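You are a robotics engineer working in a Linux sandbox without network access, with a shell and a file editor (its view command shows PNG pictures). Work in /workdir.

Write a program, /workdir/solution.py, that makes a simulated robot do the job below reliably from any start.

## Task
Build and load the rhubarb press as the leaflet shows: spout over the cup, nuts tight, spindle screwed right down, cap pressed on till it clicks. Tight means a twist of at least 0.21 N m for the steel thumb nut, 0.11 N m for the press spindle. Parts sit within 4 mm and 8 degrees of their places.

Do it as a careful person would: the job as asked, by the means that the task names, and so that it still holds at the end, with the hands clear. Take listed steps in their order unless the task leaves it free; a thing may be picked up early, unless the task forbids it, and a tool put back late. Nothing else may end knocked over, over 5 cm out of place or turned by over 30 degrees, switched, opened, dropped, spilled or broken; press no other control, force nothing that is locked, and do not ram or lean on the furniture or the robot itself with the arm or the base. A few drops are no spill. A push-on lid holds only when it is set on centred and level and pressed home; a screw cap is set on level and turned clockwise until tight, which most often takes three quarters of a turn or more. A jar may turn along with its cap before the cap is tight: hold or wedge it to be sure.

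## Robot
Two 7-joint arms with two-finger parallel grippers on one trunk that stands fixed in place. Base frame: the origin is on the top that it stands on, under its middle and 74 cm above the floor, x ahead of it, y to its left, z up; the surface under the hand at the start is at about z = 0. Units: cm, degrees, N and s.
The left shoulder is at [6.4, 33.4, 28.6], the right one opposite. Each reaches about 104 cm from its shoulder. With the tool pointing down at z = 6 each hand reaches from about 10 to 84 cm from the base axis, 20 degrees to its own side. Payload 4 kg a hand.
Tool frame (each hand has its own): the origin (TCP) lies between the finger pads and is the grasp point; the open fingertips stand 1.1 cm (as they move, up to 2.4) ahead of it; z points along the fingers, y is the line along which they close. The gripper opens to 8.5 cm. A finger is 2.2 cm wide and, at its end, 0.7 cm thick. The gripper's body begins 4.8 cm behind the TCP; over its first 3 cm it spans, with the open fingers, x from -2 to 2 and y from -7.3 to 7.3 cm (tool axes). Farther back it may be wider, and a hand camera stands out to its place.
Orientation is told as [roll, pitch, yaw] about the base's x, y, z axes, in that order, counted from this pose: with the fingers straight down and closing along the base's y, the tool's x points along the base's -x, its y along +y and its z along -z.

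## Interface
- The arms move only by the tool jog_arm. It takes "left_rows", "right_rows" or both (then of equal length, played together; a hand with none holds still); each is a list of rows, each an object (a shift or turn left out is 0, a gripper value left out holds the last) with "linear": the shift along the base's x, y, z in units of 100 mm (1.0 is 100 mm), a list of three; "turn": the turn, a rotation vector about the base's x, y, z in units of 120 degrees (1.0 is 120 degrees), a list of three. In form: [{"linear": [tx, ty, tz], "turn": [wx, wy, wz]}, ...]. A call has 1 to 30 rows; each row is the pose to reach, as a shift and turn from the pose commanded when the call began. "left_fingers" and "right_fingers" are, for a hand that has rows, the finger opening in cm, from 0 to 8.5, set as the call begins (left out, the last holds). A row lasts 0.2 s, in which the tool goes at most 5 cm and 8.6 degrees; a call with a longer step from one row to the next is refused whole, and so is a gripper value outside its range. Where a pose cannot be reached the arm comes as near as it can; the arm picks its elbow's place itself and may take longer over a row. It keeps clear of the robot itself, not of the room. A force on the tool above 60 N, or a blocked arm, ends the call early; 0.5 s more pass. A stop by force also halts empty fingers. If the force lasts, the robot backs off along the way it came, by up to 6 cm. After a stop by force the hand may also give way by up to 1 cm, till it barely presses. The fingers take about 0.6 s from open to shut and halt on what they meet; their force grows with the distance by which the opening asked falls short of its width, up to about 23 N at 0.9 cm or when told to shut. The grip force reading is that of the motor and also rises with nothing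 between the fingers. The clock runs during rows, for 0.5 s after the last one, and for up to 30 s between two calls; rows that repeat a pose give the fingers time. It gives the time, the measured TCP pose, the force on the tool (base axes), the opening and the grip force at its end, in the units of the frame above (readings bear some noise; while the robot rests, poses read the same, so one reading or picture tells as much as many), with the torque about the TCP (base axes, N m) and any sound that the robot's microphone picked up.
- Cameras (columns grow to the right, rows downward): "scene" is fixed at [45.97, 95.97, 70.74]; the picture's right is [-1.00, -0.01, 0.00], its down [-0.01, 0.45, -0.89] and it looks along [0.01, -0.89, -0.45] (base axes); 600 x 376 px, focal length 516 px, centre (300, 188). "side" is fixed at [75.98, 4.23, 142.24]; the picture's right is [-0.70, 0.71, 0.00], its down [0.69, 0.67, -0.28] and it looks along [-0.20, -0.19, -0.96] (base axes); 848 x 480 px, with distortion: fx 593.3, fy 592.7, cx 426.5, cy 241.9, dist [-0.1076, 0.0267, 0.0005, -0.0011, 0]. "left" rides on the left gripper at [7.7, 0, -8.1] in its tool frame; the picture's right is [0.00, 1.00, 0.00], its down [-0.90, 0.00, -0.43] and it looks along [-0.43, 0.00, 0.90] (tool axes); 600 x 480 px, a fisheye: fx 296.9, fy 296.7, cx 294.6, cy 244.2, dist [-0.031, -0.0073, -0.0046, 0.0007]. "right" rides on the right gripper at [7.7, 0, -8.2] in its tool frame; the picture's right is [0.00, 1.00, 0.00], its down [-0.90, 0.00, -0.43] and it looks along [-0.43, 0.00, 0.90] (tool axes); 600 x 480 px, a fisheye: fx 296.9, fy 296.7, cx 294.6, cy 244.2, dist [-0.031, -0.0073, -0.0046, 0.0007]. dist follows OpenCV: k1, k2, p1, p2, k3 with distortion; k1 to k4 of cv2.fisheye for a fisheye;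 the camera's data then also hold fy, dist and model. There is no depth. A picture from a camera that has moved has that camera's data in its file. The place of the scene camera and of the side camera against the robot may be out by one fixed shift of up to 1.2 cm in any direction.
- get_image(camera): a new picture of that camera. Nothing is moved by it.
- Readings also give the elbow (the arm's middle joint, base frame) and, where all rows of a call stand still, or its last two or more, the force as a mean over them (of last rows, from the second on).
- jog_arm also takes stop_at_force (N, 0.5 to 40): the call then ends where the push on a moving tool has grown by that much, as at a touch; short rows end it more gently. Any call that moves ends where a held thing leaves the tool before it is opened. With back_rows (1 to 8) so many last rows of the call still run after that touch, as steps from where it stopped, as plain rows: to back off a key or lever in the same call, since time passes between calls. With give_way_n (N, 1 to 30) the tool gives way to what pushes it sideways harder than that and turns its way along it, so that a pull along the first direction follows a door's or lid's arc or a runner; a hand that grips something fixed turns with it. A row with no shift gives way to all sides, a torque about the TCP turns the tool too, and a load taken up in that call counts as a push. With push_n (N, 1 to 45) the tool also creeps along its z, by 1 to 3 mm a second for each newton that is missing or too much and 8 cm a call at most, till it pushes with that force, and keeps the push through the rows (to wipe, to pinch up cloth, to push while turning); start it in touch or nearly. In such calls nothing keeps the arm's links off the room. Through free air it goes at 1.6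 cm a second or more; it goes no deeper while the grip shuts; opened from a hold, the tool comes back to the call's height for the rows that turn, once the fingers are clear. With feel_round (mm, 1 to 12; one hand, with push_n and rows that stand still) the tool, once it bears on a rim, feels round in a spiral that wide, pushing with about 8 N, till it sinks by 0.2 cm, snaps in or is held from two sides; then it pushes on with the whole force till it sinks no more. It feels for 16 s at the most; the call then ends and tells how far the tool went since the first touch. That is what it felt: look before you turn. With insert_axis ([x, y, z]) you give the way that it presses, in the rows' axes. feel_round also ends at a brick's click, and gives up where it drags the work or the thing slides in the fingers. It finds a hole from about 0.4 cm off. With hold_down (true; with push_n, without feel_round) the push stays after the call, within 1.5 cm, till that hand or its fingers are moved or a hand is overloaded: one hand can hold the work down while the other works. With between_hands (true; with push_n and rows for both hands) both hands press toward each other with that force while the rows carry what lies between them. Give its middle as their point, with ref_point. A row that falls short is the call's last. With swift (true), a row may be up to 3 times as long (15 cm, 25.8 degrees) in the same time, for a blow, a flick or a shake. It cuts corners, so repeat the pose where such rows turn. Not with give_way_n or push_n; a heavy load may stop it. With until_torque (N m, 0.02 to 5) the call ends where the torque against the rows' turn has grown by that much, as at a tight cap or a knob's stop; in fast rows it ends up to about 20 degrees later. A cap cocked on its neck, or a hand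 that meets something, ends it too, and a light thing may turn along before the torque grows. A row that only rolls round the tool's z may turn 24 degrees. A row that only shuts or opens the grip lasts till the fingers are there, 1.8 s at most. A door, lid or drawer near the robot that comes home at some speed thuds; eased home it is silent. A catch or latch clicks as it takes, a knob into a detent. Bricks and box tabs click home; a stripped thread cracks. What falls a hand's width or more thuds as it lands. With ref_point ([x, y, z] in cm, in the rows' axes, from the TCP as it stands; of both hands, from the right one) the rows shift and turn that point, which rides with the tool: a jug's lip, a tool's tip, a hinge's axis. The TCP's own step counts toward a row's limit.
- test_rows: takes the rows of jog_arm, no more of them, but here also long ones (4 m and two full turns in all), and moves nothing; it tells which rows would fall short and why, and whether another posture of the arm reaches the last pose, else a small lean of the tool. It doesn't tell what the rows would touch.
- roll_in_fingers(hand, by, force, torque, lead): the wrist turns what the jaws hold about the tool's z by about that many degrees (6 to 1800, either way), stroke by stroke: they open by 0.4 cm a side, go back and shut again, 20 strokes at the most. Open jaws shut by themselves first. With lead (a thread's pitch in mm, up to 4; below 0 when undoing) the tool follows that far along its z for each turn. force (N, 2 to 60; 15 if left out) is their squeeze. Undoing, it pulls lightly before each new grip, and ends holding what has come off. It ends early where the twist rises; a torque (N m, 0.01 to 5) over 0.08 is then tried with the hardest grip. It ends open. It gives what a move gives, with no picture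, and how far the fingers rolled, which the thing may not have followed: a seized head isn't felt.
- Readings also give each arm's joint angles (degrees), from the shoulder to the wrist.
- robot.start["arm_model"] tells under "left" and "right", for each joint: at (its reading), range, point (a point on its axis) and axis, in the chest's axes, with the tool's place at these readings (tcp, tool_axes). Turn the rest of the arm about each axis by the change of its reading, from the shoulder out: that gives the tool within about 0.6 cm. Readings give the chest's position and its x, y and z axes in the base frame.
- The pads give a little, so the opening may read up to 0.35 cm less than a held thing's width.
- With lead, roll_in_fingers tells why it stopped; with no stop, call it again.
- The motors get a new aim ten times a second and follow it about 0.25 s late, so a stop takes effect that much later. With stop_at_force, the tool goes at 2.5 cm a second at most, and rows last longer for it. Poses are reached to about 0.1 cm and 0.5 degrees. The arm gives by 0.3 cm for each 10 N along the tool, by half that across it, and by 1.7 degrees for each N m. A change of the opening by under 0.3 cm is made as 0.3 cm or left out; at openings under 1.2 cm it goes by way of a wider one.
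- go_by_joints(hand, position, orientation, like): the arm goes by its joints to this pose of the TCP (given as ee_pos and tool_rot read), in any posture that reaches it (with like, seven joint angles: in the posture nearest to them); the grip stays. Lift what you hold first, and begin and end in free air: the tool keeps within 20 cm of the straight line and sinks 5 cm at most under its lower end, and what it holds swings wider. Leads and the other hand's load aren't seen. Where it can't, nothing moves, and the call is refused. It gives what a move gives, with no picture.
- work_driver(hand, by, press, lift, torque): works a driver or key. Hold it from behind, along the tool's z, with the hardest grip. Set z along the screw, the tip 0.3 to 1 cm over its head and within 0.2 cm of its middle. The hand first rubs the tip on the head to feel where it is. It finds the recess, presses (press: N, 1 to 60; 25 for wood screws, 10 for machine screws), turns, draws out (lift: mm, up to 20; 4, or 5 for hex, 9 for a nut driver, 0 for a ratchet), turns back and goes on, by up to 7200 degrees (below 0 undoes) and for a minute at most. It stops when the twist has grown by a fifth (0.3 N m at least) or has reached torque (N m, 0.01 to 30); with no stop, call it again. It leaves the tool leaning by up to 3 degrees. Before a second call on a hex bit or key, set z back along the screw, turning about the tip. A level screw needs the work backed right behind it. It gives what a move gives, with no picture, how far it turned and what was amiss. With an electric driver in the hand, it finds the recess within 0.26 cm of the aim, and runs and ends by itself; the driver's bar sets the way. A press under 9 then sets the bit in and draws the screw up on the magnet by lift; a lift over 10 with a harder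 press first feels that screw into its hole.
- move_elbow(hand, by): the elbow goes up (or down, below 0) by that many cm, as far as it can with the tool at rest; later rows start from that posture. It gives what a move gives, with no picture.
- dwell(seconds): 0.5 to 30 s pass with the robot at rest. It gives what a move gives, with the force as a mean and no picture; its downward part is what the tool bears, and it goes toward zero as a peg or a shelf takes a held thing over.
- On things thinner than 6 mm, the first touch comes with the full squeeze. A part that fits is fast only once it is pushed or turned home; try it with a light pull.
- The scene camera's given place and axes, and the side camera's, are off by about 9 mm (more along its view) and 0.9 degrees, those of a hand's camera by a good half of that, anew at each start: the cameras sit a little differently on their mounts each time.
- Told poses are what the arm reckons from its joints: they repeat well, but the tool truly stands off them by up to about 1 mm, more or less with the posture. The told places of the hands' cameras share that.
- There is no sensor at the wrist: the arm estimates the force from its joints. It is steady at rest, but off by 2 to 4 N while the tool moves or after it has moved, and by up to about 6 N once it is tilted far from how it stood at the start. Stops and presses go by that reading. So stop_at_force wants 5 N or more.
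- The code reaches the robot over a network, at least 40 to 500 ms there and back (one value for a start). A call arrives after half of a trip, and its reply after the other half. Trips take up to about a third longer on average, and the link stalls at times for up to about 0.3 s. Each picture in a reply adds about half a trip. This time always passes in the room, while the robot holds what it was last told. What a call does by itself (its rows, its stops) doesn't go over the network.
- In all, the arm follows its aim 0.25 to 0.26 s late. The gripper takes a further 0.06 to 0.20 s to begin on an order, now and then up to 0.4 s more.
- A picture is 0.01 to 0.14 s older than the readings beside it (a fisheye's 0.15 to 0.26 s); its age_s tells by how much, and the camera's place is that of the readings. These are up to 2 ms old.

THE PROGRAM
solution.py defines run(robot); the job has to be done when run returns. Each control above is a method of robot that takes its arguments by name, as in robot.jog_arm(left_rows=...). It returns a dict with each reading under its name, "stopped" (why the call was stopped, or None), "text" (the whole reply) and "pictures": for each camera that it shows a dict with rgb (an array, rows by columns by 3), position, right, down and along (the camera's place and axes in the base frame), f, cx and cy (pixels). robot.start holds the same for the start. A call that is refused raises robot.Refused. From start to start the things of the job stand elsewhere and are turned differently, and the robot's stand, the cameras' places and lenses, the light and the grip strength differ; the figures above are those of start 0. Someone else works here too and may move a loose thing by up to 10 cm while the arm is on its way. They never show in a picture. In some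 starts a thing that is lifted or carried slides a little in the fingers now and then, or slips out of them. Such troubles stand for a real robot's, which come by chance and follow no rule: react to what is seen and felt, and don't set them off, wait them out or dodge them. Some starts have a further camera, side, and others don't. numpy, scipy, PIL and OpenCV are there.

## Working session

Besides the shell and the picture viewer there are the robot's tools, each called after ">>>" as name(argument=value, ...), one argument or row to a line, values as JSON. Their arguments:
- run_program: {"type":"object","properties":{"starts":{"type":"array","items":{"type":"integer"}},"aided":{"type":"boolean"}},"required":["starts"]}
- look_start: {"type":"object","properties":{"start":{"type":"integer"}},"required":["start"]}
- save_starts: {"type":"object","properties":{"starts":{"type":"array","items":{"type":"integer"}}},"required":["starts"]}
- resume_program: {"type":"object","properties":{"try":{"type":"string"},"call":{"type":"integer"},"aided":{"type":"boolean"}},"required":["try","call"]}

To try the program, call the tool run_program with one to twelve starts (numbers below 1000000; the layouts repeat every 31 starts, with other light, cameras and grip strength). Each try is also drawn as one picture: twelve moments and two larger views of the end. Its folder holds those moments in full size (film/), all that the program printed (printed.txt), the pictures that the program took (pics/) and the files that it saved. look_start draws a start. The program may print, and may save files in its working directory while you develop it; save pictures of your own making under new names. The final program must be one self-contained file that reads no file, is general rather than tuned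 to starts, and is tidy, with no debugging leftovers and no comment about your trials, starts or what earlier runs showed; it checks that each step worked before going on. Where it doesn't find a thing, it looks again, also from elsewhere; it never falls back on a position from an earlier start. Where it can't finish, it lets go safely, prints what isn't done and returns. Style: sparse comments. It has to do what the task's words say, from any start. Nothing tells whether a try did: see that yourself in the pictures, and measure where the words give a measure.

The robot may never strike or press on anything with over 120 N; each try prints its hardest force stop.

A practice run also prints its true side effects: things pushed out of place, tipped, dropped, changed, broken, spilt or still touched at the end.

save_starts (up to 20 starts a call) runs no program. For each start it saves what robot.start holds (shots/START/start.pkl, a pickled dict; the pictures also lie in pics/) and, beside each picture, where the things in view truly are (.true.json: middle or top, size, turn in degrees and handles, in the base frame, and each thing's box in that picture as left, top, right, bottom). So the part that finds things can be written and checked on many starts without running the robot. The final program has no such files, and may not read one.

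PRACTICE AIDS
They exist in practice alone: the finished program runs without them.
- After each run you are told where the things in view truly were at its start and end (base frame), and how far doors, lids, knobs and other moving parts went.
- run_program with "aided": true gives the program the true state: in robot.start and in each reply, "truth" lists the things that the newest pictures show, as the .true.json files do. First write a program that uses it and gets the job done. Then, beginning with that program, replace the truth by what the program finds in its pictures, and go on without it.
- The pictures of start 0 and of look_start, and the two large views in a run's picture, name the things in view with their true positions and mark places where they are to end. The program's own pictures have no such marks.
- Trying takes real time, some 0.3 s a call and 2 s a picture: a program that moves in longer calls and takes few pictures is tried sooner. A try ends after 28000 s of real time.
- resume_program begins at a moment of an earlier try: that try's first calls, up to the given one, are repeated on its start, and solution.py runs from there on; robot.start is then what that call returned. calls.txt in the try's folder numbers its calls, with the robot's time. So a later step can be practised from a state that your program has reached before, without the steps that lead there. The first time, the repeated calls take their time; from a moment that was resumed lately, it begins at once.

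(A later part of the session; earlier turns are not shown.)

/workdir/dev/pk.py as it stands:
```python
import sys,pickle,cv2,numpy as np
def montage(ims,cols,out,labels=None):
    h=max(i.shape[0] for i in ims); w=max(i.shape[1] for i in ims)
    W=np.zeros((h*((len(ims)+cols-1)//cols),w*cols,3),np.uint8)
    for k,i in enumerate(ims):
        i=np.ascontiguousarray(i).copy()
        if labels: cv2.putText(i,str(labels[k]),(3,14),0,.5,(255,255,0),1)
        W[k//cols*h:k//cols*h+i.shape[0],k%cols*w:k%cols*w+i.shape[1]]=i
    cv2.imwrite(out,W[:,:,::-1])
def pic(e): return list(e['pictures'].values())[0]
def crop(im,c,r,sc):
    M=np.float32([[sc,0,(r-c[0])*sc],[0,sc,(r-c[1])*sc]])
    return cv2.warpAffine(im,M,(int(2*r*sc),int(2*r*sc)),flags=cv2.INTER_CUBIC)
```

>>> run_program(
  starts=[163,164,165,166,167,168],
)

```text
start 163: the program ran to its end; ended at 1535 s after 550 calls; force stops 0; side effects: none; picture: runs/073_start163/film.png
truly, at the start (base frame, cm): press base middle [48.4, -28.9, 9.2], turned 137.0 degrees; juice cup middle [52.8, -11.4, 1.8], turned 18.0 degrees; juice strainer middle [37.8, -1.9, 1.3], turned 28.0 degrees; juice pan middle [67.9, -34.8, 1.1], turned 138.0 degrees; press basket middle [69.1, -59.9, 2.9], turned 49.0 degrees; rhubarb pulp bag middle [62.6, -18.9, 0.9], turned -76.0 degrees; drain disc middle [37.1, -41.8, 0.5], turned -27.0 degrees; rhubarb pulp bag middle [62.3, -50.1, 0.9], turned -57.0 degrees; press plate middle [53.7, -57.4, 1.4], turned -9.0 degrees; press beam middle [12.4, -15.5, 0.9], turned 150.0 degrees; press handle middle [25.8, -0.4, 0.7], turned 51.0 degrees; steel thumb nut middle [41.8, -14.7, 0.8], turned 127.0 degrees; steel thumb nut middle [34.8, -19.3, 0.8],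 turned 156.0 degrees; press spindle middle [32.2, -8.6, 1.4], turned 49.0 degrees; spindle cap middle [46.4, -7.9, 0.9], turned 80.0 degrees; rhubarb press leaflet middle [26.4, -59.1, 13.3], turned 129.0 degrees
truly, at the end (base frame, cm): press base middle [48.5, -28.9, 9.2], turned 137.0 degrees; juice cup middle [52.6, -24.6, 2.8], turned 64.0 degrees; juice strainer middle [52.6, -24.6, 4.1], turned -30.0 degrees; juice pan middle [47.0, -30.6, 6.7], turned 138.0 degrees; press basket middle [46.0, -31.5, 8.9], turned 92.0 degrees; rhubarb pulp bag middle [46.2, -31.6, 9.6], turned -133.0 degrees; drain disc middle [46.1, -31.6, 8.2], turned -26.0 degrees; rhubarb pulp bag middle [46.1, -31.5, 6.9], turned -43.0 degrees; press plate middle [46.1, -31.5, 11.9], turned -7.0 degrees; press beam middle [46.1, -31.5, 16.7], turned 137.0 degrees; press handle middle [46.1, -31.6, 19.7], turned 36.0 degrees; steel thumb nut middle [40.0, -25.9, 18.4], turned 106.0 degrees; steel thumb nut middle [52.2, -37.2, 18.4], turned 76.0 degrees; press spindle middle [46.1, -31.5, 17.4], turned -144.0 degrees; spindle cap middle [46.1, -31.5, 21.2], turned -7.0 degrees
the press is built and loaded

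start 164: the program ran to its end; ended at 1588 s after 562 calls; force stops 0; side effects: none; picture: runs/073_start164/film.png
truly, at the start (base frame, cm): press base middle [58.7, -30.4, 9.2], turned 31.0 degrees; juice cup middle [52.0, -14.5, 1.8], turned 135.0 degrees; juice strainer middle [46.0, -4.0, 1.3], turned 175.0 degrees; juice pan middle [74.9, -41.1, 1.1], turned 134.0 degrees; press basket middle [84.5, -54.7, 2.9], turned 137.0 degrees; rhubarb pulp bag middle [70.5, -57.5, 0.9], turned -151.0 degrees; drain disc middle [62.6, -51.7, 0.5], turned 120.0 degrees; rhubarb pulp bag middle [61.3, -70.0, 0.9], turned 64.0 degrees; press plate middle [56.0, -59.0, 1.4], turned 23.0 degrees; press beam middle [17.3, -9.8, 0.9], turned 20.0 degrees; press handle middle [43.8, -49.6, 0.7], turned -59.0 degrees; steel thumb nut middle [44.1, -23.2, 0.8], turned 154.0 degrees; steel thumb nut middle [39.6, -26.9, 0.8], turned -22.0 degrees; press spindle middle [40.1, -11.8, 1.4], turned -49.0 degrees; spindle cap middle [28.2, -1.3, 0.9], turned 168.0 degrees; rhubarb press leaflet middle [26.6, -56.9, 13.3], turned 135.0 degrees
truly, at the end (base frame, cm): press base middle [58.6, -30.4, 9.2], turned 31.0 degrees; juice cup middle [61.8, -35.5, 2.8], turned 151.0 degrees; juice strainer middle [61.8, -35.5, 4.1], turned 160.0 degrees; juice pan middle [57.6, -28.4, 6.7], turned 30.0 degrees; press basket middle [56.9, -27.4, 8.9], turned 122.0 degrees; rhubarb pulp bag middle [56.8, -27.4, 6.9], turned -149.0 degrees; drain disc middle [56.9, -27.4, 8.2], turned 135.0 degrees; rhubarb pulp bag middle [57.0, -27.2, 9.6], turned 121.0 degrees; press plate middle [56.9, -27.4, 11.9], turned 69.0 degrees; press beam middle [56.9, -27.3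, 16.7], turned -149.0 degrees; press handle middle [56.9, -27.3, 19.7], turned -26.0 degrees; steel thumb nut middle [49.7, -31.6, 18.4], turned -173.0 degrees; steel thumb nut middle [64.0, -23.1, 18.4], turned -65.0 degrees; press spindle middle [56.9, -27.3, 17.4], turned -115.0 degrees; spindle cap middle [56.9, -27.3, 21.2], turned 154.0 degrees
pan: the pan is not seen in the fingers
pan: the pan is not seen in the fingers
beam: the beam slipped out of the fingers
the press is built and loaded

start 165: the program ran to its end; ended at 1347 s after 529 calls; force stops 0; side effects: none; picture: runs/073_start165/film.png
truly, at the start (base frame, cm): press base middle [54.1, -35.7, 9.2], turned 135.0 degrees; juice cup middle [50.6, -14.7, 1.8], turned -145.0 degrees; juice strainer middle [58.8, -19.6, 1.3], turned 138.0 degrees; juice pan middle [77.0, -41.9, 1.1], turned 116.0 degrees; press basket middle [93.4, -50.1, 2.9], turned -23.0 degrees; rhubarb pulp bag middle [73.7, -60.9, 0.9], turned 119.0 degrees; drain disc middle [67.4, -51.7, 0.5], turned -117.0 degrees; rhubarb pulp bag middle [50.1, -52.2, 0.9], turned 139.0 degrees; press plate middle [57.3, -58.1, 1.4], turned 162.0 degrees; press beam middle [17.6, -5.7, 0.9], turned -37.0 degrees; press handle middle [30.0, -43.7, 0.7], turned 141.0 degrees; steel thumb nut middle [45.7, -19.5, 0.8], turned -60.0 degrees; steel thumb nut middle [39.0, -27.3, 0.8], turned -90.0 degrees; press spindle middle [29.4, -29.9, 1.4], turned -151.0 degrees; spindle cap middle [43.3, -9.6, 0.9], turned 175.0 degrees; rhubarb press leaflet middle [32.6, -65.6, 13.3], turned 136.0 degrees
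truly, at the end (base frame, cm): press base middle [54.1, -35.7, 9.2], turned 135.0 degrees; juice cup middle [58.3, -31.5, 2.8], turned 170.0 degrees; juice strainer middle [58.3, -31.4, 4.1], turned 107.0 degrees; juice pan middle [52.6, -37.3, 6.7], turned 136.0 degrees; press basket middle [51.7, -38.2, 8.9], turned 23.0 degrees; rhubarb pulp bag middle [51.7, -38.2, 6.9], turned 135.0 degrees; drain disc middle [51.7, -38.1, 8.2], turned -69.0 degrees; rhubarb pulp bag middle [51.8, -38.2, 9.6], turned 135.0 degrees; press plate middle [51.8, -38.2, 11.9], turned -168.0 degrees; press beam middle [51.6, -38.2, 16.7], turned 135.0 degrees; press handle middle [51.6, -38.2, 19.7], turned -147.0 degrees; steel thumb nut middle [45.8, -32.3, 18.4], turned -108.0 degrees; steel thumb nut middle [57.5, -44.0, 18.4], turned -164.0 degrees; press spindle middle [51.6, -38.2, 17.4], turned 123.0 degrees; spindle cap middle [51.6, -38.2, 21.2], turned 100.0 degrees
the press is built and loaded

start 166: the program ran to its end; ended at 1478 s after 513 calls; force stops 0; side effects: none; picture: runs/073_start166/film.png
truly, at the start (base frame, cm): press base middle [50.2, -26.2, 9.2], turned 38.0 degrees; juice cup middle [45.2, -5.0, 1.8], turned -128.0 degrees; juice strainer middle [25.4, 10.5, 1.3], turned -92.0 degrees; juice pan middle [68.7, -34.4, 1.1], turned 133.0 degrees; press basket middle [76.6, -47.4, 2.9], turned 150.0 degrees; rhubarb pulp bag middle [59.0, -42.6, 0.9], turned 148.0 degrees; drain disc middle [35.7, -41.2, 0.5], turned 177.0 degrees; rhubarb pulp bag middle [65.5, -64.1, 0.9], turned 140.0 degrees; press plate middle [51.5, -51.0, 1.4], turned -166.0 degrees; press beam middle [9.8, -7.7, 0.9], turned -161.0 degrees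; press handle middle [23.1, -16.0, 0.7], turned 168.0 degrees; steel thumb nut middle [39.4, -9.1, 0.8], turned -160.0 degrees; steel thumb nut middle [34.0, -17.6, 0.8], turned -5.0 degrees; press spindle middle [31.6, -3.2, 1.4], turned 107.0 degrees; spindle cap middle [40.0, 3.9, 0.9], turned -165.0 degrees; rhubarb press leaflet middle [27.3, -60.1, 13.3], turned 124.0 degrees
truly, at the end (base frame, cm): press base middle [50.2, -26.2, 9.2], turned 38.0 degrees; juice cup middle [53.9, -30.9, 2.8], turned -180.0 degrees; juice strainer middle [53.9, -31.0, 4.1], turned 158.0 degrees; juice pan middle [48.9, -24.4, 6.7], turned 40.0 degrees; press basket middle [48.0, -23.4, 8.9], turned 150.0 degrees; rhubarb pulp bag middle [48.1, -23.5, 6.9], turned -143.0 degrees; drain disc middle [48.1, -23.4, 8.2], turned -114.0 degrees; rhubarb pulp bag middle [48.0, -23.4, 9.6], turned -142.0 degrees; press plate middle [48.0, -23.4, 11.9], turned -95.0 degrees; press beam middle [48.1, -23.4, 16.7], turned 38.0 degrees; press handle middle [48.0, -23.3, 19.7], turned 115.0 degrees; steel thumb nut middle [41.5, -28.5, 18.4], turned 152.0 degrees; steel thumb nut middle [54.6, -18.3, 18.4], turned -103.0 degrees; press spindle middle [48.1, -23.4, 17.4], turned 115.0 degrees; spindle cap middle [48.1, -23.4, 21.2], turned -157.0 degrees
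the press is built and loaded

start 167: the program ran to its end; ended at 1604 s after 614 calls; force stops 0; side effects: none; picture: runs/073_start167/film.png
truly, at the start (base frame, cm): press base middle [33.0, -53.5, 9.2], turned 90.0 degrees; juice cup middle [47.1, -36.3, 1.8], turned 135.0 degrees; juice strainer middle [14.9, -20.8, 1.3], turned 98.0 degrees; juice pan middle [43.9, -73.2, 1.1], turned -70.0 degrees; press basket middle [49.9, -92.7, 2.9], turned 68.0 degrees; rhubarb pulp bag middle [16.9, -45.5, 0.9], turned -59.0 degrees; drain disc middle [18.8, -94.0, 0.5], turned 173.0 degrees; rhubarb pulp bag middle [27.4, -74.9, 0.9], turned 72.0 degrees; press plate middle [16.9, -79.6, 1.4], turned -30.0 degrees; press beam middle [39.1, -6.8, 0.9], turned 115.0 degrees; press handle middle [17.2, -65.0, 0.7], turned 133.0 degrees; steel thumb nut middle [46.4, -49.8, 0.8], turned 149.0 degrees; steel thumb nut middle [20.0, -29.4, 0.8], turned 7.0 degrees; press spindle middle [30.9, -26.0, 1.4], turned 92.0 degrees; spindle cap middle [37.7, -37.1, 0.9], turned 27.0 degrees; rhubarb press leaflet middle [0.3, -62.1, 13.3], turned 88.0 degrees
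truly, at the end (base frame, cm): press base middle [33.0, -53.5, 9.2], turned 90.0 degrees; juice cup middle [38.9, -53.6, 2.8], turned 108.0 degrees; juice strainer middle [38.9, -53.6, 4.1], turned 87.0 degrees; juice pan middle [30.7, -53.5, 6.7], turned 90.0 degrees; press basket middle [29.4, -53.5, 8.9], turned 135.0 degrees; rhubarb pulp bag middle [29.4, -53.5, 9.6], turned -90.0 degrees; drain disc middle [29.5, -53.5, 8.2], turned 170.0 degrees; rhubarb pulp bag middle [29.4, -53.5, 6.9], turned 90.0 degrees; press plate middle [29.5, -53.4, 11.9], turned -31.0 degrees; press beam middle [29.5, -53.5, 16.7], turned 90.0 degrees; press handle middle [29.5, -53.6, 19.7], turned -106.0 degrees; steel thumb nut middle [29.5, -45.2, 18.4], turned 95.0 degrees; steel thumb nut middle [29.5, -61.8, 18.4], turned 91.0 degrees; press spindle middle [29.5, -53.5, 17.4], turned 74.0 degrees; spindle cap middle [29.5, -53.5, 21.2], turned -78.0 degrees
cup: not where they were: cup
disc: the disc slipped out of the fingers
nut2: the nut2 slipped out of the fingers
the press is built and loaded

start 168: the program ran to its end; ended at 1372 s after 533 calls; force stops 0; side effects: none; picture: runs/073_start168/film.png
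truly, at the start (base frame, cm): press base middle [54.1, -35.7, 9.2], turned 135.0 degrees; juice cup middle [62.8, -22.6, 1.8], turned -106.0 degrees; juice strainer middle [24.1, -6.4, 1.3], turned -78.0 degrees; juice pan middle [77.5, -39.4, 1.1], turned -139.0 degrees; press basket middle [90.6, -51.1, 2.9], turned 136.0 degrees; rhubarb pulp bag middle [54.8, -65.7, 0.9], turned 123.0 degrees; drain disc middle [68.7, -53.1, 0.5], turned -83.0 degrees; rhubarb pulp bag middle [67.4, -64.7, 0.9], turned 26.0 degrees; press plate middle [46.6, -52.0, 1.4], turned -74.0 degrees; press beam middle [29.7, -28.5, 0.9], turned 144.0 degrees; press handle middle [34.6, -8.8, 0.7], turned -138.0 degrees; steel thumb nut middle [45.5, -23.7, 0.8], turned -143.0 degrees; steel thumb nut middle [38.9, -23.7, 0.8], turned 44.0 degrees; press spindle middle [42.8, -11.0, 4.2], turned 153.0 degrees; spindle cap middle [44.6, -0.8, 0.9], turned -29.0 degrees; rhubarb press leaflet middle [26.4, -60.6, 13.3], turned 138.0 degrees
truly, at the end (base frame, cm): press base middle [54.1, -35.7, 9.2], turned 135.0 degrees; juice cup middle [58.3, -31.6, 2.8], turned -165.0 degrees; juice strainer middle [58.3, -31.6, 4.1], turned -78.0 degrees; juice pan middle [52.5, -37.3, 6.7], turned 134.0 degrees; press basket middle [51.6, -38.1, 8.9], turned 138.0 degrees; rhubarb pulp bag middle [51.7, -38.2, 9.6], turned 135.0 degrees; drain disc middle [51.7, -38.2, 8.2], turned -109.0 degrees; rhubarb pulp bag middle [51.7, -38.3, 6.9], turned 45.0 degrees; press plate middle [51.6, -38.2, 11.9], turned -45.0 degrees; press beam middle [51.6, -38.2, 16.7], turned 135.0 degrees; press handle middle [51.6, -38.1, 19.7], turned -155.0 degrees; steel thumb nut middle [57.5, -44.0, 18.4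], turned -167.0 degrees; steel thumb nut middle [45.8, -32.3, 18.4], turned 33.0 degrees; press spindle middle [51.6, -38.2, 17.4], turned 114.0 degrees; spindle cap middle [51.6, -38.2, 21.2], turned -14.0 degrees
the press is built and loaded
```

```bash
cd /workdir && ls runs/073_start164/pics | sed -n 1,60p | grep png | tr '\n' ' '; grep -n "get_image" runs/073_start164/calls.txt | sed -n 14,40p | cut -c1-100; cat dev/p.py
```

```text
000_left.png 000_right.png 000_scene.png 000_side.png 006_right.png 010_right.png 015_right.png 020_right.png 024_right.png 028_right.png 032_right.png 035_right.png 039_right.png 043_right.png 048_right.png 055_right.png 062_right.png 068_right.png 077_right.png 083_right.png 089_right.png 096_right.png 102_right.png 111_right.png 115_right.png 121_right.png 127_right.png 131_right.png 136_right.png 143_right.png 54:54 135.4 s get_image
62:62 146.8 s get_image
67:67 154.1 s get_image
72:72 161.6 s get_image
78:78 171.4 s get_image
83:83 177.5 s get_image
91:91 189.1 s get_image
95:95 195.8 s get_image
100:100 203.1 s get_image
105:105 214.1 s get_image
109:109 219.2 s get_image
113:113 236.4 s get_image
119:119 250.1 s get_image
122:122 254.1 s get_image
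125:125 260.0 s get_image
128:128 266.1 s get_image
132:132 285.6 s get_image
137:137 293.2 s get_image
142:142 301.3 s get_image
147:147 307.2 s get_image
155:155 318.5 s get_image
159:159 326.6 s get_image
164:164 334.1 s get_image
168:168 340.9 s get_image
173:173 346.9 s get_image
183:183 361.8 s get_image
187:187 369.7 s get_image
import sys,cv2,glob
sys.path.insert(0,'/workdir/dev')
from pk import *
# p.py run cols scale n... : the program's own pictures by number
run,cols,sc=sys.argv[1],int(sys.argv[2]),float(sys.argv[3]); ims=[]
for n in sys.argv[4:]:
    im=cv2.imread(glob.glob(f'/workdir/runs/{run}/pics/{int(n):03d}_*.png')[0])[:,:,::-1]
    ims.append(cv2.resize((255*(im/255)**.7).astype('uint8'),None,fx=sc,fy=sc,interpolation=cv2.INTER_AREA))
montage(ims,cols,'/workdir/pics/m1.png',sys.argv[4:])
```

```bash
cd /workdir && sed -n 1,620p solution.py
```

```text
"""Builds and loads the rhubarb press, in the leaflet's order. Lengths are in cm."""
import collections
import contextlib
import copy
import dataclasses
import functools
import itertools
import math

import cv2
import numpy as np
from scipy import ndimage
from scipy.spatial import ConvexHull
from scipy.spatial.transform import Rotation

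# ---------------------------------------------------------------- frames

DOWN = np.diag([-1.0, 1.0, -1.0])
UP = np.array([0.0, 0.0, 1.0])


def unit(v):
    v = np.asarray(v, float)
    return v / np.maximum(np.linalg.norm(v, axis=-1, keepdims=True), 1e-12)


def wrap(angle):
    return (angle + 180) % 360 - 180


def heading(v):
    return math.degrees(math.atan2(v[1], v[0]))


def rot(axis, degrees):
    return Rotation.from_rotvec(np.eye(3)["xyz".index(axis)] * degrees, degrees=True).as_matrix()


def frame(place=(0, 0, 0), axes=np.eye(3)):
    T = np.eye(4)
    T[:3, :3], T[:3, 3] = axes, place
    return T


def flat(x, y, z=0.0, yaw=0.0):
    return frame((x, y, z), rot("z", yaw))


def twist(v):
    """Frame from a shift and a rotation vector in radians."""
    return frame(v[:3], Rotation.from_rotvec(v[3:6]).as_matrix())


def inv(T):
    return frame(-T[:3, :3].T @ T[:3, 3], T[:3, :3].T)


def apply(T, points):
    return np.asarray(points, float) @ T[:3, :3].T + T[:3, 3]


def shifted(T, by):
    return frame(T[:3, 3] + by, T[:3, :3])


def raised(T, dz):
    return shifted(T, UP * dz)


def yaw_of(T):
    return heading(T[:3, 0])


def lean_of(T):
    return math.degrees(math.acos(np.clip(T[2, 2], -1, 1)))


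def turn_between(A, B):
    return Rotation.from_matrix(B[:3, :3] @ A[:3, :3].T).as_rotvec(degrees=True)


def apart(A, B):
    return float(np.linalg.norm(A[:2, 3] - B[:2, 3]))


def distances(points, others):
    return np.linalg.norm(np.asarray(points)[:, None, :2] - np.asarray(others)[None, :, :2], axis=2)


def between(A, B, t):
    R = Rotation.from_rotvec(turn_between(A, B) * t, degrees=True).as_matrix()
    return frame(A[:3, 3] + t * (B[:3, 3] - A[:3, 3]), R @ A[:3, :3])


def tool_frame(place, yaw, pitch=0.0):
    """Tool pose whose camera looks toward yaw; a pitch below 0 swings the fingers that way too."""
    return frame(place, rot("z", yaw) @ rot("y", pitch) @ DOWN)


def reading_frame(reply, side):
    R = Rotation.from_euler("xyz", reply[side + "_tool_rot"], degrees=True).as_matrix()
    return frame(reply[side + "_ee_pos"], R @ DOWN)


# ---------------------------------------------------------------- arm model

class Arm:
    """Kinematics of one arm, for many postures at a time."""

    def __init__(self, start, side):
        model = start["arm_model"][side]
        chest = frame(start["chest position"], np.array(start["chest axes"]).T)
        self.at = np.array(model["at"])
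        self.low, self.high = np.array(model["range"]).T
        self.low[1] = -20  # the elbow stays near the shoulder till the walls are known
        self.points = apply(chest, model["point"])
        self.axes = unit(np.array(model["axis"]) @ chest[:3, :3].T)
        self.tool = chest @ frame(model["tcp"], Rotation.from_matrix(np.array(model["tool_axes"]).T).as_matrix())
        self.cross = np.array([np.cross(np.eye(3), a) for a in self.axes])
        tool, points, axes = (v[0] for v in self.chain(np.zeros((1, 7))))
        self.sign = np.sign([axes[i, 1 if i % 2 else 2] for i in range(7)])
        self.straight = tool[:3, :3]
        self.shoulder = np.array([*points[0, :2], points[1, 2]])
        self.upper, self.fore = points[3, 2] - points[1, 2], points[5, 2] - points[3, 2]
        self.wrist = tool[2, 3] - points[5, 2]

    def chain(self, q):
        """Tool frames, and the points and axes of the joints."""
        a = np.radians(np.atleast_2d(q) - self.at)
        n = len(a)
        R, t = np.tile(np.eye(3), (n, 1, 1)), np.zeros((n, 3))
        points, axes = np.empty((n, 7, 3)), np.empty((n, 7, 3))
        for i, K in enumerate(self.cross):
            points[:, i], axes[:, i] = R @ self.points[i] + t, R @ self.axes[i]
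            R = R @ (np.eye(3) + np.sin(a[:, i, None, None]) * K + (1 - np.cos(a[:, i, None, None])) * (K @ K))
            t = points[:, i] - R @ self.points[i]
        T = np.tile(np.eye(4), (n, 1, 1))
        T[:, :3, :3], T[:, :3, 3] = R, t
        return T @ self.tool, points, axes

    def refine(self, q, goals, free=np.ones(7), rounds=8):
        """Postures near q that reach the goals, and which of them do."""
        q = np.array(q, float)
        for _ in range(rounds + 1):
            T, points, axes = self.chain(q)
            turn = Rotation.from_matrix(goals[:, :3, :3] @ T[:, :3, :3].transpose(0, 2, 1)).as_rotvec()
            error = np.hstack([goals[:, :3, 3] - T[:, :3, 3], 30 * turn])
            miss = np.linalg.norm(error, axis=1)
            if miss.max() < 0.02:
                break
            J = np.concatenate([np.cross(axes, T[:, None, :3, 3] - points), 30 * axes], 2) * free[:, None]
            step = J @ np.linalg.solve(J.transpose(0, 2, 1) @ J + 0.3 * np.eye(6), error[..., None])
            q += np.clip(np.degrees(step[..., 0]), -20, 20)
        return q, miss < 0.1

    def solve(self, goals, swivel=0.0):
        """Elbow-up postures with the third joint at swivel, and how far they keep from their limits."""
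        goals = np.asarray(goals).reshape(-1, 4, 4)
        w = goals[:, :3, 3] - self.wrist * goals[:, :3, 2] - self.shoulder
        bend = np.arccos(np.clip(((w ** 2).sum(1) - self.upper ** 2 - self.fore ** 2) / (2 * self.upper * self.fore), -1, 1))
        s = math.radians(swivel)
        a, b, c = self.fore * np.sin(bend) * math.cos(s), self.fore * np.sin(bend) * math.sin(s), self.upper + self.fore * np.cos(bend)
        lift = np.arccos(np.clip(w[:, 2] / np.hypot(a, c), -1, 1)) - np.arctan2(a, c)
        swing = np.arctan2(w[:, 1], w[:, 0]) - np.arctan2(b, a * np.cos(lift) + c * np.sin(lift))
        forearm = Rotation.from_euler("ZYZ", np.c_[swing, lift, np.full(len(w), s)]) * Rotation.from_euler("Y", bend[:, None])
        M = forearm.as_matrix().transpose(0, 2, 1) @ goals[:, :3, :3] @ self.straight.T
        roll = np.arctan2(M[:, 1, 2], M[:, 0, 2])
        roll = np.where(np.abs(roll) > math.pi / 2, roll - np.copysign(math.pi, roll), roll)
        M = Rotation.from_euler("Z", -roll[:, None]).as_matrix() @ M
        q = np.degrees(np.c_[swing, lift, np.full(len(w), s), bend, roll,
                             np.arctan2(M[:, 0, 2], M[:, 2, 2]), np.arctan2(M[:, 1, 0], M[:, 1, 1])]) * self.sign
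        q, ok = self.refine(q, goals, np.array([1, 1, 0, 1, 1, 1, 1.0]))
        q = wrap(q)
        return q, np.where(ok, self.slack(q), -1.0)

    def cramped(self, q, roll):
        """By how much the wrist lacks the room to roll so far either way."""
        return np.maximum(roll - np.minimum(q[..., 6] - self.low[6], self.high[6] - q[..., 6]), 0)

    def slack(self, q):
        """Least room to a joint limit or to a straight wrist, where jogs go astray, as a share of the room wanted."""
        wanted = np.array([10, 8, 10, 2.5, 10, 4, 12.0])
        room = np.minimum(q - self.low, self.high - q)
        room[..., 3] = np.minimum(self.high[3] - q[..., 3], (q[..., 3] - 12) / 4)
        room[..., 5] = np.minimum(room[..., 5], (np.abs(q[..., 5]) - 4) / 4)
        return (room / wanted).min(-1)


# ---------------------------------------------------------------- pictures

TONES = {
    "bench": ((-0.1, 0.04), (-0.12, 0.07), (-9, 9)),
    "thing": ((0.11, 9), (-9, 9), (-9, 9)),
    "red": ((0.8, 9), (-0.1, 0.45), (-9, -0.2)),
    "pink": ((0.4, 1.1), (0.15, 0.5), (-0.6, 0.6)),
    "brass": ((0.2, 0.7), (-9, -0.35), (-1.2, 9)),
    "grey": ((0.11, 0.26), (0.09, 0.4), (-0.6, 9)),
    "pale": ((0.11, 0.26), (0.09, 0.3), (0.15, 9)),
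    "black": ((0.11, 0.3), (0.09, 0.4), (-9, -0.55)),
    "walnut": ((0.28, 0.65), (-0.15, 0.2), (-1.6, -0.3)),
    "pine": ((0.22, 0.5), (-0.35, 0.05), (-0.4, 0.7)),
}


def likeness(tones, name):
    low, high = np.float32(TONES[name]).T
    off = np.maximum(np.maximum(low - tones, tones - high), 0) / np.float32([0.06 + 0.25 * max(low[0], 0), 0.1, 0.4])
    return np.maximum(1 - off @ np.ones(3, np.float32), 0)


class View:
    """One picture with its camera; tool, gap and load are those of the hand that carries it."""

    def __init__(self, picture, mount=np.eye(4), tool=None, gap=None, load=()):
        self.rgb = np.ascontiguousarray(picture["rgb"][..., :3], np.float32)
        axes = Rotation.from_matrix(np.c_[picture["right"], picture["down"], picture["along"]]).as_matrix()
        self.told = frame(picture["position"], axes)
        self.pose = self.told @ mount
        self.f = np.array([picture["f"], picture.get("fy", picture["f"])])
        self.centre = np.array([picture["cx"], picture["cy"]]) - 0.5
        self.dist = np.array(picture.get("dist", np.zeros(5)))
        self.fisheye = picture.get("model") == "fisheye"
        self.tool, self.gap, self.load = tool, gap, dict(load)
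        self.size = np.array(self.rgb.shape[1::-1])
        self.level = float(np.median(np.linalg.norm(self.rgb[60:-120:8, 120:-120:8], axis=2)))
        self.light = (self.rgb / self.level) ** 2

    def lens(self, c):
        """Pixels of points given in the camera's frame; far outside the picture where not seen."""
        r, k = np.hypot(c[..., 0], c[..., 1]) + 1e-9, self.dist
        angle = np.arctan2(r, c[..., 2])
        if self.fisheye:
            s = angle ** 2
            xy = c[..., :2] * (angle * (1 + s * (k[0] + s * (k[1] + s * (k[2] + s * k[3])))) / r)[..., None]
        else:
            xy = c[..., :2] / np.maximum(c[..., 2:], 1e-6)
            s = (xy ** 2).sum(-1, keepdims=True)
            xy = xy * (1 + s * (k[0] + s * k[1]))
        return np.where((angle < (1.05 if self.fisheye else 0.85))[..., None], xy * self.f + self.centre, -1e4)

    def project(self, points):
        return self.lens(apply(inv(self.pose), points))

    def inside(self, pixels, border=2):
        within = (pixels >= border) & (pixels <= self.size - 1 - border)
        return within[..., 0] & within[..., 1]

    @staticmethod
    def sample(pixels, image):
        pixels = np.asarray(pixels, np.float32)
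        grid = pixels.reshape(len(pixels), -1, 2)
        values = cv2.remap(image, grid, None, cv2.INTER_LINEAR, borderMode=cv2.BORDER_REPLICATE)
        return values.reshape(pixels.shape[:-1] + image.shape[2:])

    def toned(self, tone):
        """This view with nothing but the patches of one tone in it."""
        view = copy.copy(self)
        view.light = np.dstack([0.2 + 0.3 * likeness(self.tones, tone)] * 3)
        return view

    def soft(self):
        return cv2.GaussianBlur(self.rgb, (0, 0), np.clip(30 / self.pose[2, 3], 0.7, 2))

    def tones(self):
        """Log of red over green, of blue over green and of brightness, each against the bench."""
        log = np.log(self.soft + 3)
        tones = np.dstack([log[..., 0] - log[..., 1], log[..., 2] - log[..., 1], log[..., 1]])
        green = tones[(tones[..., 0] < -0.04) & (tones[..., 1] < -0.04) & (tones[..., 2] > 3.3)][::7, :2]
        bench = np.median(green, 0) if len(green) else np.array([-0.2, -0.3])
        for reach in (0.12, 0.08, 0.06):
            near = np.linalg.norm(green - bench, axis=1) < reach
            bench = green[near].mean(0) if near.any() else bench
        tones[..., :2] -= bench
        bare = (np.linalg.norm(tones[..., :2], axis=2) < 0.06).astype(np.float32)
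        light = [sum(w * cv2.blur(v, (n, n)) for w, n in ((1, 81), (0.02, 601))) for v in (bare * tones[..., 2], bare)]
        tones[..., 2] -= light[0] / (light[1] + 1e-9)
        return tones


# ---------------------------------------------------------------- shapes

class Solid:
    """A box, or a tube along its own z where a bore is given."""

    def __init__(self, pose, half, bore=None):
        self.pose, self.back, self.half, self.bore = pose, inv(pose), np.array(half, float), bore

    def distance(self, points):
        x, y, z = self.back[:3, :3] @ points.T + self.back[:3, 3:]
        if self.bore is None:
            d = [np.abs(x) - self.half[0], np.abs(y) - self.half[1], np.abs(z) - self.half[2]]
        else:
            r = np.hypot(x, y)
            d = [np.maximum(r - self.half[0], self.bore - r) if self.bore else r - self.half[0], np.abs(z) - self.half[2]]
        return np.sqrt((np.maximum(d, 0) ** 2).sum(0)) + np.minimum(np.max(d, 0), 0)

    def hides(self, eye, points, grow):
        p = self.back[:3, :3] @ points.T + self.back[:3, 3:]
        d = apply(self.back, eye)[:, None] - p
        d[d == 0] = 1e-9
        half = self.half[:, None] + grow
        a, b = (-half - p) / d, (half - p) / d
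        near, far = np.maximum(np.minimum(a, b).max(0), 0), np.minimum(np.maximum(a, b).min(0), 1)
        crossed = near < far
        if self.bore is not None and crossed.any():
            p, d, near, far = p[:2, crossed], d[:2, crossed], near[crossed], far[crossed]
            closest = np.clip(-(p * d).sum(0) / (d * d).sum(0), near, far)
            r = [np.hypot(*(p + t * d)) for t in (closest, near, far)]
            crossed[crossed] = (r[0] < half[0]) & (np.maximum(r[1], r[2]) > self.bore - grow)
        return crossed

    def cloud(self):
        p = np.array(list(itertools.product(*(np.linspace(-h, h, 2 + int(1.6 * h)) for h in self.half))))
        if self.bore is not None:
            r = np.hypot(p[:, 0], p[:, 1]) + 1e-9
            p[:, :2] *= (np.clip(r, self.bore, self.half[0]) / r)[:, None]
        return apply(self.pose, p)


def tube(r, z0, z1, bore=0.0, x=0.0, y=0.0):
    return Solid(flat(x, y, (z0 + z1) / 2), (r, r, (z1 - z0) / 2), bore)


def box(hx, hy, z0, z1, x=0.0, y=0.0, yaw=0.0):
    return Solid(flat(x, y, (z0 + z1) / 2, yaw), (hx, hy, (z1 - z0) / 2))


def circle(r, z, x=0.0, span=(0, 360)):
    """Edge samples: rows of a point and the edge's direction there."""
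    n = max(4, int((span[1] - span[0]) / 360 * min(16 + 16 * r, 72)))
    a = np.radians(span[0] + (np.arange(n) + 0.5) / n * (span[1] - span[0]))
    return np.c_[x + r * np.cos(a), r * np.sin(a), np.full(n, z), -np.sin(a), np.cos(a), np.zeros(n)]


def segment(a, b, spacing=0.4):
    a, b = np.array(a, float), np.array(b, float)
    n = max(3, int(np.linalg.norm(b - a) / spacing))
    return np.c_[a + (np.arange(n)[:, None] + 1) / (n + 1) * (b - a), np.tile(unit(b - a), (n, 1))]


def rectangle(hx, hy, z, trim=0.0, spacing=0.4):
    return np.vstack([segment((trim - hx, s * hy, z), (hx - trim, s * hy, z), spacing) for s in (1, -1)]
                     + [segment((s * hx, trim - hy, z), (s * hx, hy - trim, z), spacing / 2) for s in (1, -1)])


def outline(points):
    points = np.array(points, float)
    return np.c_[points, unit(np.roll(points, -1, 0) - np.roll(points, 1, 0))]


class Shape:
    """Solids for clearance and hiding; edges, rods (x, y, r, z0, z1), fine edges, grooves and edges underneath for fitting to pictures."""

    def __init__(self, solids, edges=(), rods=(), fine=(), grooves=(), under=()):
        self.solids, self.rods, self.fine, self.grooves, self.under = solids, rods, fine, grooves, under
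        self.edges = np.vstack([np.zeros((0, 6)), *edges])
        self.cloud = np.vstack([s.cloud() for s in solids])
        low, high = self.cloud.min(0), self.cloud.max(0)
        self.middle, self.reach = (low + high) / 2, np.linalg.norm(high - low) / 2
        self.bounds = Solid(frame(self.middle), (high - low) / 2)

    def edges_from(self, eye):
        near, steepness = np.linalg.norm(eye) < 22, unit(eye)[2]
        lines = [self.edges, *(self.fine if near or steepness < 0.1 else ()), *(self.grooves if near and steepness > 0.4 else ())]
        lines += self.under if steepness < 0.1 else ()
        for x, y, r, z0, z1 in self.rods:
            toward = math.atan2(eye[1] - y, eye[0] - x)
            spread = math.acos(min(1.0, r / max(math.hypot(eye[0] - x, eye[1] - y), 1e-6)))
            for a in (toward - spread, toward + spread):
                at = (x + r * math.cos(a), y + r * math.sin(a))
                lines.append(segment((*at, z0), (*at, z1), min(0.4, (z1 - z0) / 8)))
        return np.vstack(lines)

    def hides(self, eye, points, grow=-0.04):
        hidden = self.bounds.hides(eye, points, grow + 0.1)
        if hidden.any():
            near = points[hidden]
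            hidden[hidden] = np.any([s.hides(eye, near, grow) for s in self.solids], 0)
        return hidden

    def distance(self, points):
        return np.min([s.distance(points) for s in self.solids], 0)


POST_X, CUP_Y = 8.3, -9.45
PLATE_Z, BED_Z, FLOOR_Z, RIM_Z, SHOULDER_Z, BEAM_Z, STUD_Z = 0.9, 5.6, 6.0, 11.8, 15.85, 17.65, 18.4
LEAFLET_LEAN = frame(axes=rot("x", 63.0))


def base_shape():
    solids = [box(10, 5.25, 0, PLATE_Z, y=0.75), box(3.6, 4.25, 0, PLATE_Z, y=-8.75), tube(4.0, PLATE_Z, 4.6),
              tube(5.8, 4.6, BED_Z), box(9.9, 1.5, 3.8, BED_Z), tube(3.2, PLATE_Z, 1.4, 2.9, y=CUP_Y)]
    solids += [box(0.4, 0.6, 4.6, 6.5, 6.05 * math.cos(a), 6.05 * math.sin(a), math.degrees(a))
               for a in np.radians([45, 135, 225, 315])]
    edges = [segment((-3, -12.95, PLATE_Z), (3, -12.95, PLATE_Z)), circle(5.8, BED_Z, span=(55, 125)),
             circle(5.8, BED_Z, span=(235, 305))]
    rods = []
    for s in (1, -1):
        solids += [box(5.3, 2.5, 0, PLATE_Z, s * 4.8, -7.25, s * 53), tube(0.8, BED_Z, SHOULDER_Z, x=s * POST_X),
                   tube(0.4, SHOULDER_Z, STUD_Z, x=s * POST_X)]
        edges += [segment((s * 9.96, 5, PLATE_Z), (s * 9.96, -4, PLATE_Z)), segment((s * 2, 5.98, PLATE_Z), (s * 9, 5.98, PLATE_Z)),
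                  segment((s * 9.96, -4.52, PLATE_Z), (s * 3.63, -12.93, PLATE_Z)),
                  circle(0.8, SHOULDER_Z, s * POST_X)[::2], circle(0.39, STUD_Z, s * POST_X)[::2]]
        edges += [segment((s * 6, t * 1.5, BED_Z), (s * 9.6, t * 1.5, BED_Z), 0.6) for t in (1, -1)]
        rods += [(s * POST_X, 0, 0.8, 9.0, 15.5), (s * POST_X, 0, 0.39, 16.4, 18.3)]
    return Shape(solids, edges, rods)


class Pillow(Shape):
    """A bag: a rounded square with a seam, whose outline depends on where it is seen from."""

    def __init__(self, half=2.69, power=3.5, bend=0.52):
        a = np.radians(np.arange(0, 360, 6))
        r = half / (np.abs(np.cos(a)) ** power + np.abs(np.sin(a)) ** power) ** (1 / power)
        self.seam, self.bend = outline(np.c_[r * np.cos(a), r * np.sin(a), np.full(len(a), 0.9)]), bend
        super().__init__([tube(2.62, 0.6, 1.2), box(2.1, 2.1, 0.6, 1.2), tube(2.0, 0, 1.8)])

    def edges_from(self, eye):
        out = np.cross(self.seam[:, 3:], UP)
        core = self.seam[:, :3] - self.bend * out
        facing = ((eye - core) * out).sum(1)
        core[:, 2] = np.where(facing > self.bend, self.bend, 1.8 - self.bend)
        above = eye[2] - core[:, 2]
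        a = np.arctan2(above, facing) - np.arccos(self.bend / np.hypot(above, facing))
        rim = np.c_[core + self.bend * (np.cos(a)[:, None] * out + np.sin(a)[:, None] * UP), self.seam[:, 3:]]
        return np.vstack([rim, self.seam[(facing > 0.25 * above) & (above < 22)]])


def basket_shape():
    edges = []
    for a in np.arange(16) * 22.5:
        top = np.vstack([segment((r, -0.62, 5.8), (r, 0.62, 5.8)) for r in (3.7, 4.27)]
                        + [segment((3.7, y, 5.8), (4.27, y, 5.8))[1:2] for y in (-0.62, 0.62)])
        edges.append((top.reshape(-1, 3) @ rot("z", a).T).reshape(-1, 6))
    return Shape([tube(4.25, 0, 5.8, 3.72), tube(4.4, 0.5, 5.2, 4.0)], edges)


def leaflet_shape():
    board = rectangle(21, 14.85, 0, spacing=2.0) + [0, 14.85, 0, 0, 0, 0]
    return Shape([Solid(LEAFLET_LEAN @ flat(0, 14.85, -0.2), (21, 14.85, 0.2)), box(21, 6, 0, 12, y=13.3)],
                 [(board.reshape(-1, 3) @ LEAFLET_LEAN[:3, :3].T).reshape(-1, 6)])


SHAPES = {
    "base": base_shape(),
    "cup": Shape([tube(2.68, 0.1, 3.6, 2.4), tube(2.6, 0, 0.4)], [circle(2.7, 3.6), circle(2.39, 3.6)],
                 [(0, 0, 2.7, 0.5, 3.3)], [circle(2.66, 0.1)]),
    "strainer": Shape([tube(2.85, 1.85, 2.65, 2.55), tube(2.6, 1.8, 1.9, 2.05), tube(2.05, 1.3, 1.8), tube(1.75, 0.6, 1.3), tube(1.45, 0, 0.6)],
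                      [circle(2.86, 2.65), circle(2.54, 2.65), circle(2.0, 1.82)], fine=[circle(2.86, 1.87), circle(1.45, 0)]),
    "pan": Shape([tube(5.5, 0, 2.2, 5.25), tube(5.5, 0, 0.25), box(0.95, 1.4, 0, 1.4, y=-6.8)],
                 [circle(5.5, 2.2, span=(-78, 258)), circle(5.2, 2.2, span=(-78, 258)),
                  *(segment((x, -5.5, 2.2), (x, -8.2, 1.1), 0.25) for x in (-0.95, -0.66, 0.66, 0.95))], fine=[circle(5.5, 0.03)]),
    "basket": basket_shape(),
    "bag": Pillow(),
    "disc": Shape([tube(2.88, 0, 0.8), tube(2.75, 0, 0.9)], [circle(2.86, 0.86)], fine=[circle(2.88, 0.05)],
                  grooves=[circle(r + side, 0.9) for r in (0.59, 1.39, 2.22) for side in (-0.11, 0.11)]),
    "plate": Shape([tube(3.55, 0, 1.0), tube(1.4, 1.0, 2.8)], [circle(3.55, 1.0), circle(1.39, 2.8)],
                   [(0, 0, 1.4, 1.2, 2.7)], [circle(3.55, 0.03)]),
    "beam": Shape([box(9.9, 1.7, 0, 1.8)], [rectangle(9.9, 1.7, 1.8, spacing=0.7)],
                  fine=[circle(0.65, 1.8), circle(0.51, 1.8, POST_X), circle(0.51, 1.8, -POST_X)], under=[rectangle(9.9, 1.7, 0, spacing=0.7)]),
    "nut": Shape([tube(1.45, 0.5, 1.55), tube(0.87, 0, 1.6)], [circle(1.47, 1.54), circle(0.42, 1.6)],
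                 [(0, 0, 1.47, 0.5, 1.6)], [circle(1.47, 0.52), circle(0.87, 0), circle(0.42, 0)]),
    "spindle": Shape([tube(0.58, 0.15, 4.1), tube(0.47, 0, 0.15), tube(1.46, 4.1, 5.5), box(0.48, 0.48, 5.5, 6.8), tube(0.3, 6.8, 7.55)],
                     [circle(1.47, 4.12), circle(1.47, 5.48), circle(0.48, 0)],
                     [(0, 0, 0.57, 0.2, 4.0), (0, 0, 1.48, 4.1, 5.5), (0, 0, 0.3, 6.8, 7.55)], [circle(0.3, 7.55), circle(0.185, 7.7)]),
    "collar": Shape([tube(1.46, 4.1, 5.5), box(0.48, 0.48, 5.5, 6.8)], [circle(1.52, 4.1), circle(1.52, 5.5)], [(0, 0, 1.52, 4.1, 5.5)]),
    "square": Shape([tube(1.5, 4.1, 5.5), box(0.48, 0.48, 5.5, 6.8), tube(0.3, 6.8, 7.7)],
                    [circle(1.48, 5.48)[::2], rectangle(0.48, 0.48, 6.75, spacing=0.15), rectangle(0.48, 0.48, 5.5, spacing=0.1),
                     *(segment((x, y, 5.5), (x, y, 6.8), 0.15) for x in (-0.48, 0.48) for y in (-0.48, 0.48))]),
    "handle": Shape([box(5.2, 1.08, 0, 1.3)], [rectangle(5.2, 1.09, 1.3, 0.45, 0.55), rectangle(0.52, 0.52, 1.3, spacing=0.2)],
                    under=[rectangle(5.2, 1.09, 0, 0.45, 0.55), rectangle(0.52, 0.52, 0, spacing=0.2)]),
    "cap": Shape([tube(1.08, 0, 1.4), tube(0.4, 0, 1.75)], [circle(1.09, 1.4), circle(1.09, 0.05)], [(0, 0, 1.1, 0.1, 1.3)]),
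    "holder": Shape([box(2.2, 2.2, 0, 4.5)], [rectangle(2.2, 2.2, 4.5, spacing=0.3), circle(0.68, 4.5)]),
    "leaflet": leaflet_shape(),
}


# The tilts at which a fallen thing comes to rest.
TILTS = {"cup": (0, 90, 180), "strainer": (0, 53, 180), "disc": (0, 90, 180), "plate": (0, 140, 180),
         "nut": (0, 90, 180), "cap": (0, 90, 180), "spindle": (77.4, 94)}
BARS = ("beam", "handle")  # these may come to stand on a narrow side


def resting(kind, tilt, axis="y"):
    """Pose of a thing that lies on the bench at a tilt, its middle over the origin."""
    R, shape = rot(axis, tilt), SHAPES[kind]
    low = min(s.pose[2, 3] * R[2, 2] - np.abs(R[2]) @ s.half for s in shape.solids)
    return frame([*-R[:2, 2] * shape.middle[2], -low], R)


def on_its_side(pose):
    return 30 < lean_of(pose) < 150


def tip_lead(gap):
    """How far the fingertips stand ahead of the TCP."""
    return 2.4 - 5.715 + math.sqrt(5.715 ** 2 - (gap / 2 - 0.6) ** 2)


@functools.lru_cache(maxsize=64)
def finger_shape(gap):
    tip, y = tip_lead(gap), gap / 2
    solids, edges = [box(2, 7.5, -9, -5.2)], []
    for s in (1, -1):
        link = frame((0, s * (y + 0.67), tip - 4.4), rot("x", -s * math.degrees(math.asin((y - 0.6) / 5.715))))
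        solids += [Solid(link @ flat(0, 0, -2.5), (1.9, 0.65, 2.7)), box(1.3, 2.5, -8, tip - 3.95, y=s * (y + 2.5))]
        solids += [box(1.1, 0.31, tip - 3.8, tip - 0.3, y=s * (y + 0.31)), box(0.75, 0.31, tip - 3.8, tip, y=s * (y + 0.31)),
                   box(0.75, 0.32, tip - 3.8, tip - 0.65, y=s * (y + 0.93))]
        edges += [segment((1.1, s * (y + dy), tip - 3.7), (1.1, s * (y + dy), tip - 0.5), 0.25) for dy in (0.07, 0.58)]
        edges += [segment((1.1, s * (y + 0.12), tip - 3.8), (1.1, s * (y + 0.53), tip - 3.8), 0.08),
                  segment((-0.7, s * y, tip), (0.7, s * y, tip), 0.15)]
    return Shape(solids, edges)


def hand_balls(gap):
    """Gripper and hand camera as rows of x, y, z and radius, in the tool frame."""
    tip, y = tip_lead(gap), gap / 2
    balls = [(0, 0, -6.6, 1.9), (0, 0, -11, 3.9), (8.1, 0, -8.9, 2.2), (5.3, 0, -10.8, 1.2)]
    balls += [(0, 0, -z, 4.8) for z in (15, 19, 23, 27)]
    for s in (1, -1):
        balls += [(x, s * (y + 0.33), tip - dz, 0.33) for x in (-0.75, 0, 0.75) for dz in (0.36, 1.1, 2.0, 3.0)]
        balls += [(x, s * (y + 0.9), tip - dz, 0.38) for x in (-0.4, 0.4) for dz in (1.05, 2.0, 3.0)]
        elbow, hip = np.array([y + 2.35, tip - 5.0]), np.array([6.15 + 0.06 * gap, -6.5 - 0.27 * gap])
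        balls += [(x, s * (y + 0.8), tip - 4.3, 0.75) for x in (-1.2, 0, 1.2)]
        for t in np.linspace(0, 1, 4):
            link = elbow + t * (hip - elbow)
            balls += [(x, s * link[0], link[1], 0.85) for x in (-0.8, 0.8)]
        balls += [(0, s * 2.4, -7.5, 2.1), (-4.2, s * 1.1, -8.5, 1.6), (6.0, s * 2.8, -15.2, 2.3)]
    return np.array(balls)


# ---------------------------------------------------------------- fitting shapes to pictures

def find_edges(view, pixels, normals, reach):
    """Offsets along the normals to the likeliest edges, and the contrast there."""
    steps = np.arange(-math.ceil(reach) - 2, math.ceil(reach) + 2.1, 0.5)
    grid = pixels[:, None] + steps[:, None] * normals[:, None]
    along = normals[:, None, ::-1] * [1, -1]
    profile = sum(view.sample(grid + k * along, view.light) for k in (-1, 0, 1)) / 3
    slope = 2 * np.linalg.norm(ndimage.gaussian_filter1d(profile, 1.2, axis=1, order=1), axis=2)
    slope /= np.linalg.norm(profile, axis=2).mean(1, keepdims=True) ** 0.75 + 0.05
    peaks = (slope >= np.roll(slope, 1, 1)) & (slope > np.roll(slope, -1, 1)) & (np.abs(steps) <= reach)
    merit = np.where(peaks, np.sqrt(slope) * np.exp(-(steps / reach) ** 2), 0)
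    rows, best = np.arange(len(pixels)), np.clip(merit.argmax(1), 1, len(steps) - 2)
    a, b, c = (slope[rows, best + k] for k in (-1, 0, 1))
    return steps[best] + np.clip(0.25 * (a - c) / np.minimum(a - 2 * b + c, -1e-9), -0.5, 0.5), np.where(merit.any(1), b, 0)


class Sight:
    """A shape in one picture; where(x) gives its pose in the camera's frame for the unknowns x."""

    def __init__(self, view, shape, where, hidden=None):
        self.view, self.shape, self.where, self.hidden = view, shape, where, hidden

    def pixels(self, x):
        return self.view.lens(apply(self.where(x), self.points))

    def match(self, x, reach):
        T = self.where(x)
        eye = inv(T)[:3, 3]
        edges = self.shape.edges_from(eye)
        points = apply(T, edges[:, :3])
        seen = self.view.inside(self.view.lens(points), 5) & ~self.shape.hides(eye, edges[:, :3] + 0.06 * unit(eye - edges[:, :3]))
        if self.hidden is not None and seen.any():
            seen[seen] = ~self.hidden(self.view, apply(self.view.pose, points[seen]))
        self.points, self.share = edges[seen, :3], seen.mean()
        self.normals, self.found, self.contrast = np.zeros((0, 2)), np.zeros((0, 2)), np.zeros(0)
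        if seen.any():
            pixels = self.pixels(x)
            self.normals = unit(self.view.lens(apply(T, self.points + 0.02 * edges[seen, 3:])) - pixels)[:, ::-1] * [1, -1]
            offsets, self.contrast = find_edges(self.view, pixels, self.normals, reach)
            self.found = pixels + offsets[:, None] * self.normals

    def misses(self, x):
        return ((self.pixels(x) - self.found) * self.normals).sum(1)


class Fit:
    """Moves the unknowns, each within about its spread, till the shapes lie on the pictures' edges."""

    def __init__(self, sights, spread, reaches=(4, 3, 2, 1.5), guess=None, matched=False):
        spread = np.array(spread, float)
        free = np.flatnonzero(spread)
        x = np.zeros(len(spread)) if guess is None else np.array(guess, float)

        def misses(x):
            return np.concatenate([s.misses(x) for s in sights])

        for reach in reaches:
            for sight in () if matched else sights:
                sight.match(x, reach)
            trust = np.clip(np.concatenate([s.contrast for s in sights]) / 0.03 - 0.6, 0, 1)
            r = misses(x)
            J = np.array([(misses(x + 1e-4 * np.eye(len(x))[i]) - r) / 1e-4 for i in free]).T
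            step = np.zeros(len(free))
            for scale in (1.0, 0.6, 0.4, 0.3, 0.25):
                w = trust / (1 + ((r + J @ step) / (scale * reach)) ** 2) ** 2
                H = J.T @ (J * w[:, None]) + np.diag(spread[free] ** -2.0)
                step = -np.linalg.solve(H, J.T @ (w * r) + x[free] / spread[free] ** 2)
            x[free] += step
        self.x, self.sights = x, sights
        hits = trust * np.exp(-(misses(x) / 0.9) ** 2)
        self.support, self.evidence = hits.sum() / (len(hits) + 4), (hits - 0.35).sum()


# ---------------------------------------------------------------- finding things

def ring(r, z, n=12):
    a = np.arange(n) * 2 * math.pi / n
    return np.c_[r * np.cos(a), r * np.sin(a), np.full(n, z)]


def spots(xs, ys, zs):
    return np.array(list(itertools.product(xs, ys, zs)), float)


LYING = resting("spindle", TILTS["spindle"][0])
```

```bash
cd /workdir && sed -n 100,150p runs/073_start164/calls.txt | cut -c1-60 | awk '{printf "%s:%s  ", $1, $4} END{print ""}'; L=$(ls runs/073_start164/pics | grep png | grep -v ^000 | sed 's/_.*//' | sed -n 22,33p); echo $L; python3 dev/p.py 073_start164 4 0.62 $L
```

```text
100:get_image  101:jog_arm  102:go_by_joints  103:go_by_joints  104:dwell  105:get_image  106:jog_arm  107:go_by_joints  108:dwell  109:get_image  110:jog_arm  111:go_by_joints  112:dwell  113:get_image  114:jog_arm  115:jog_arm  116:jog_arm  117:go_by_joints  118:dwell  119:get_image  120:go_by_joints  121:dwell  122:get_image  123:go_by_joints  124:dwell  125:get_image  126:go_by_joints  127:dwell  128:get_image  129:jog_arm  130:go_by_joints  131:dwell  132:get_image  133:go_by_joints  134:jog_arm  135:jog_arm  136:dwell  137:get_image  138:jog_arm  139:go_by_joints  140:go_by_joints  141:dwell  142:get_image  143:go_by_joints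  144:jog_arm  145:jog_arm  146:dwell  147:get_image  148:go_by_joints  149:jog_arm  150:jog_arm  
121 127 131 136 143 146 149 153 158 163 169 174
```

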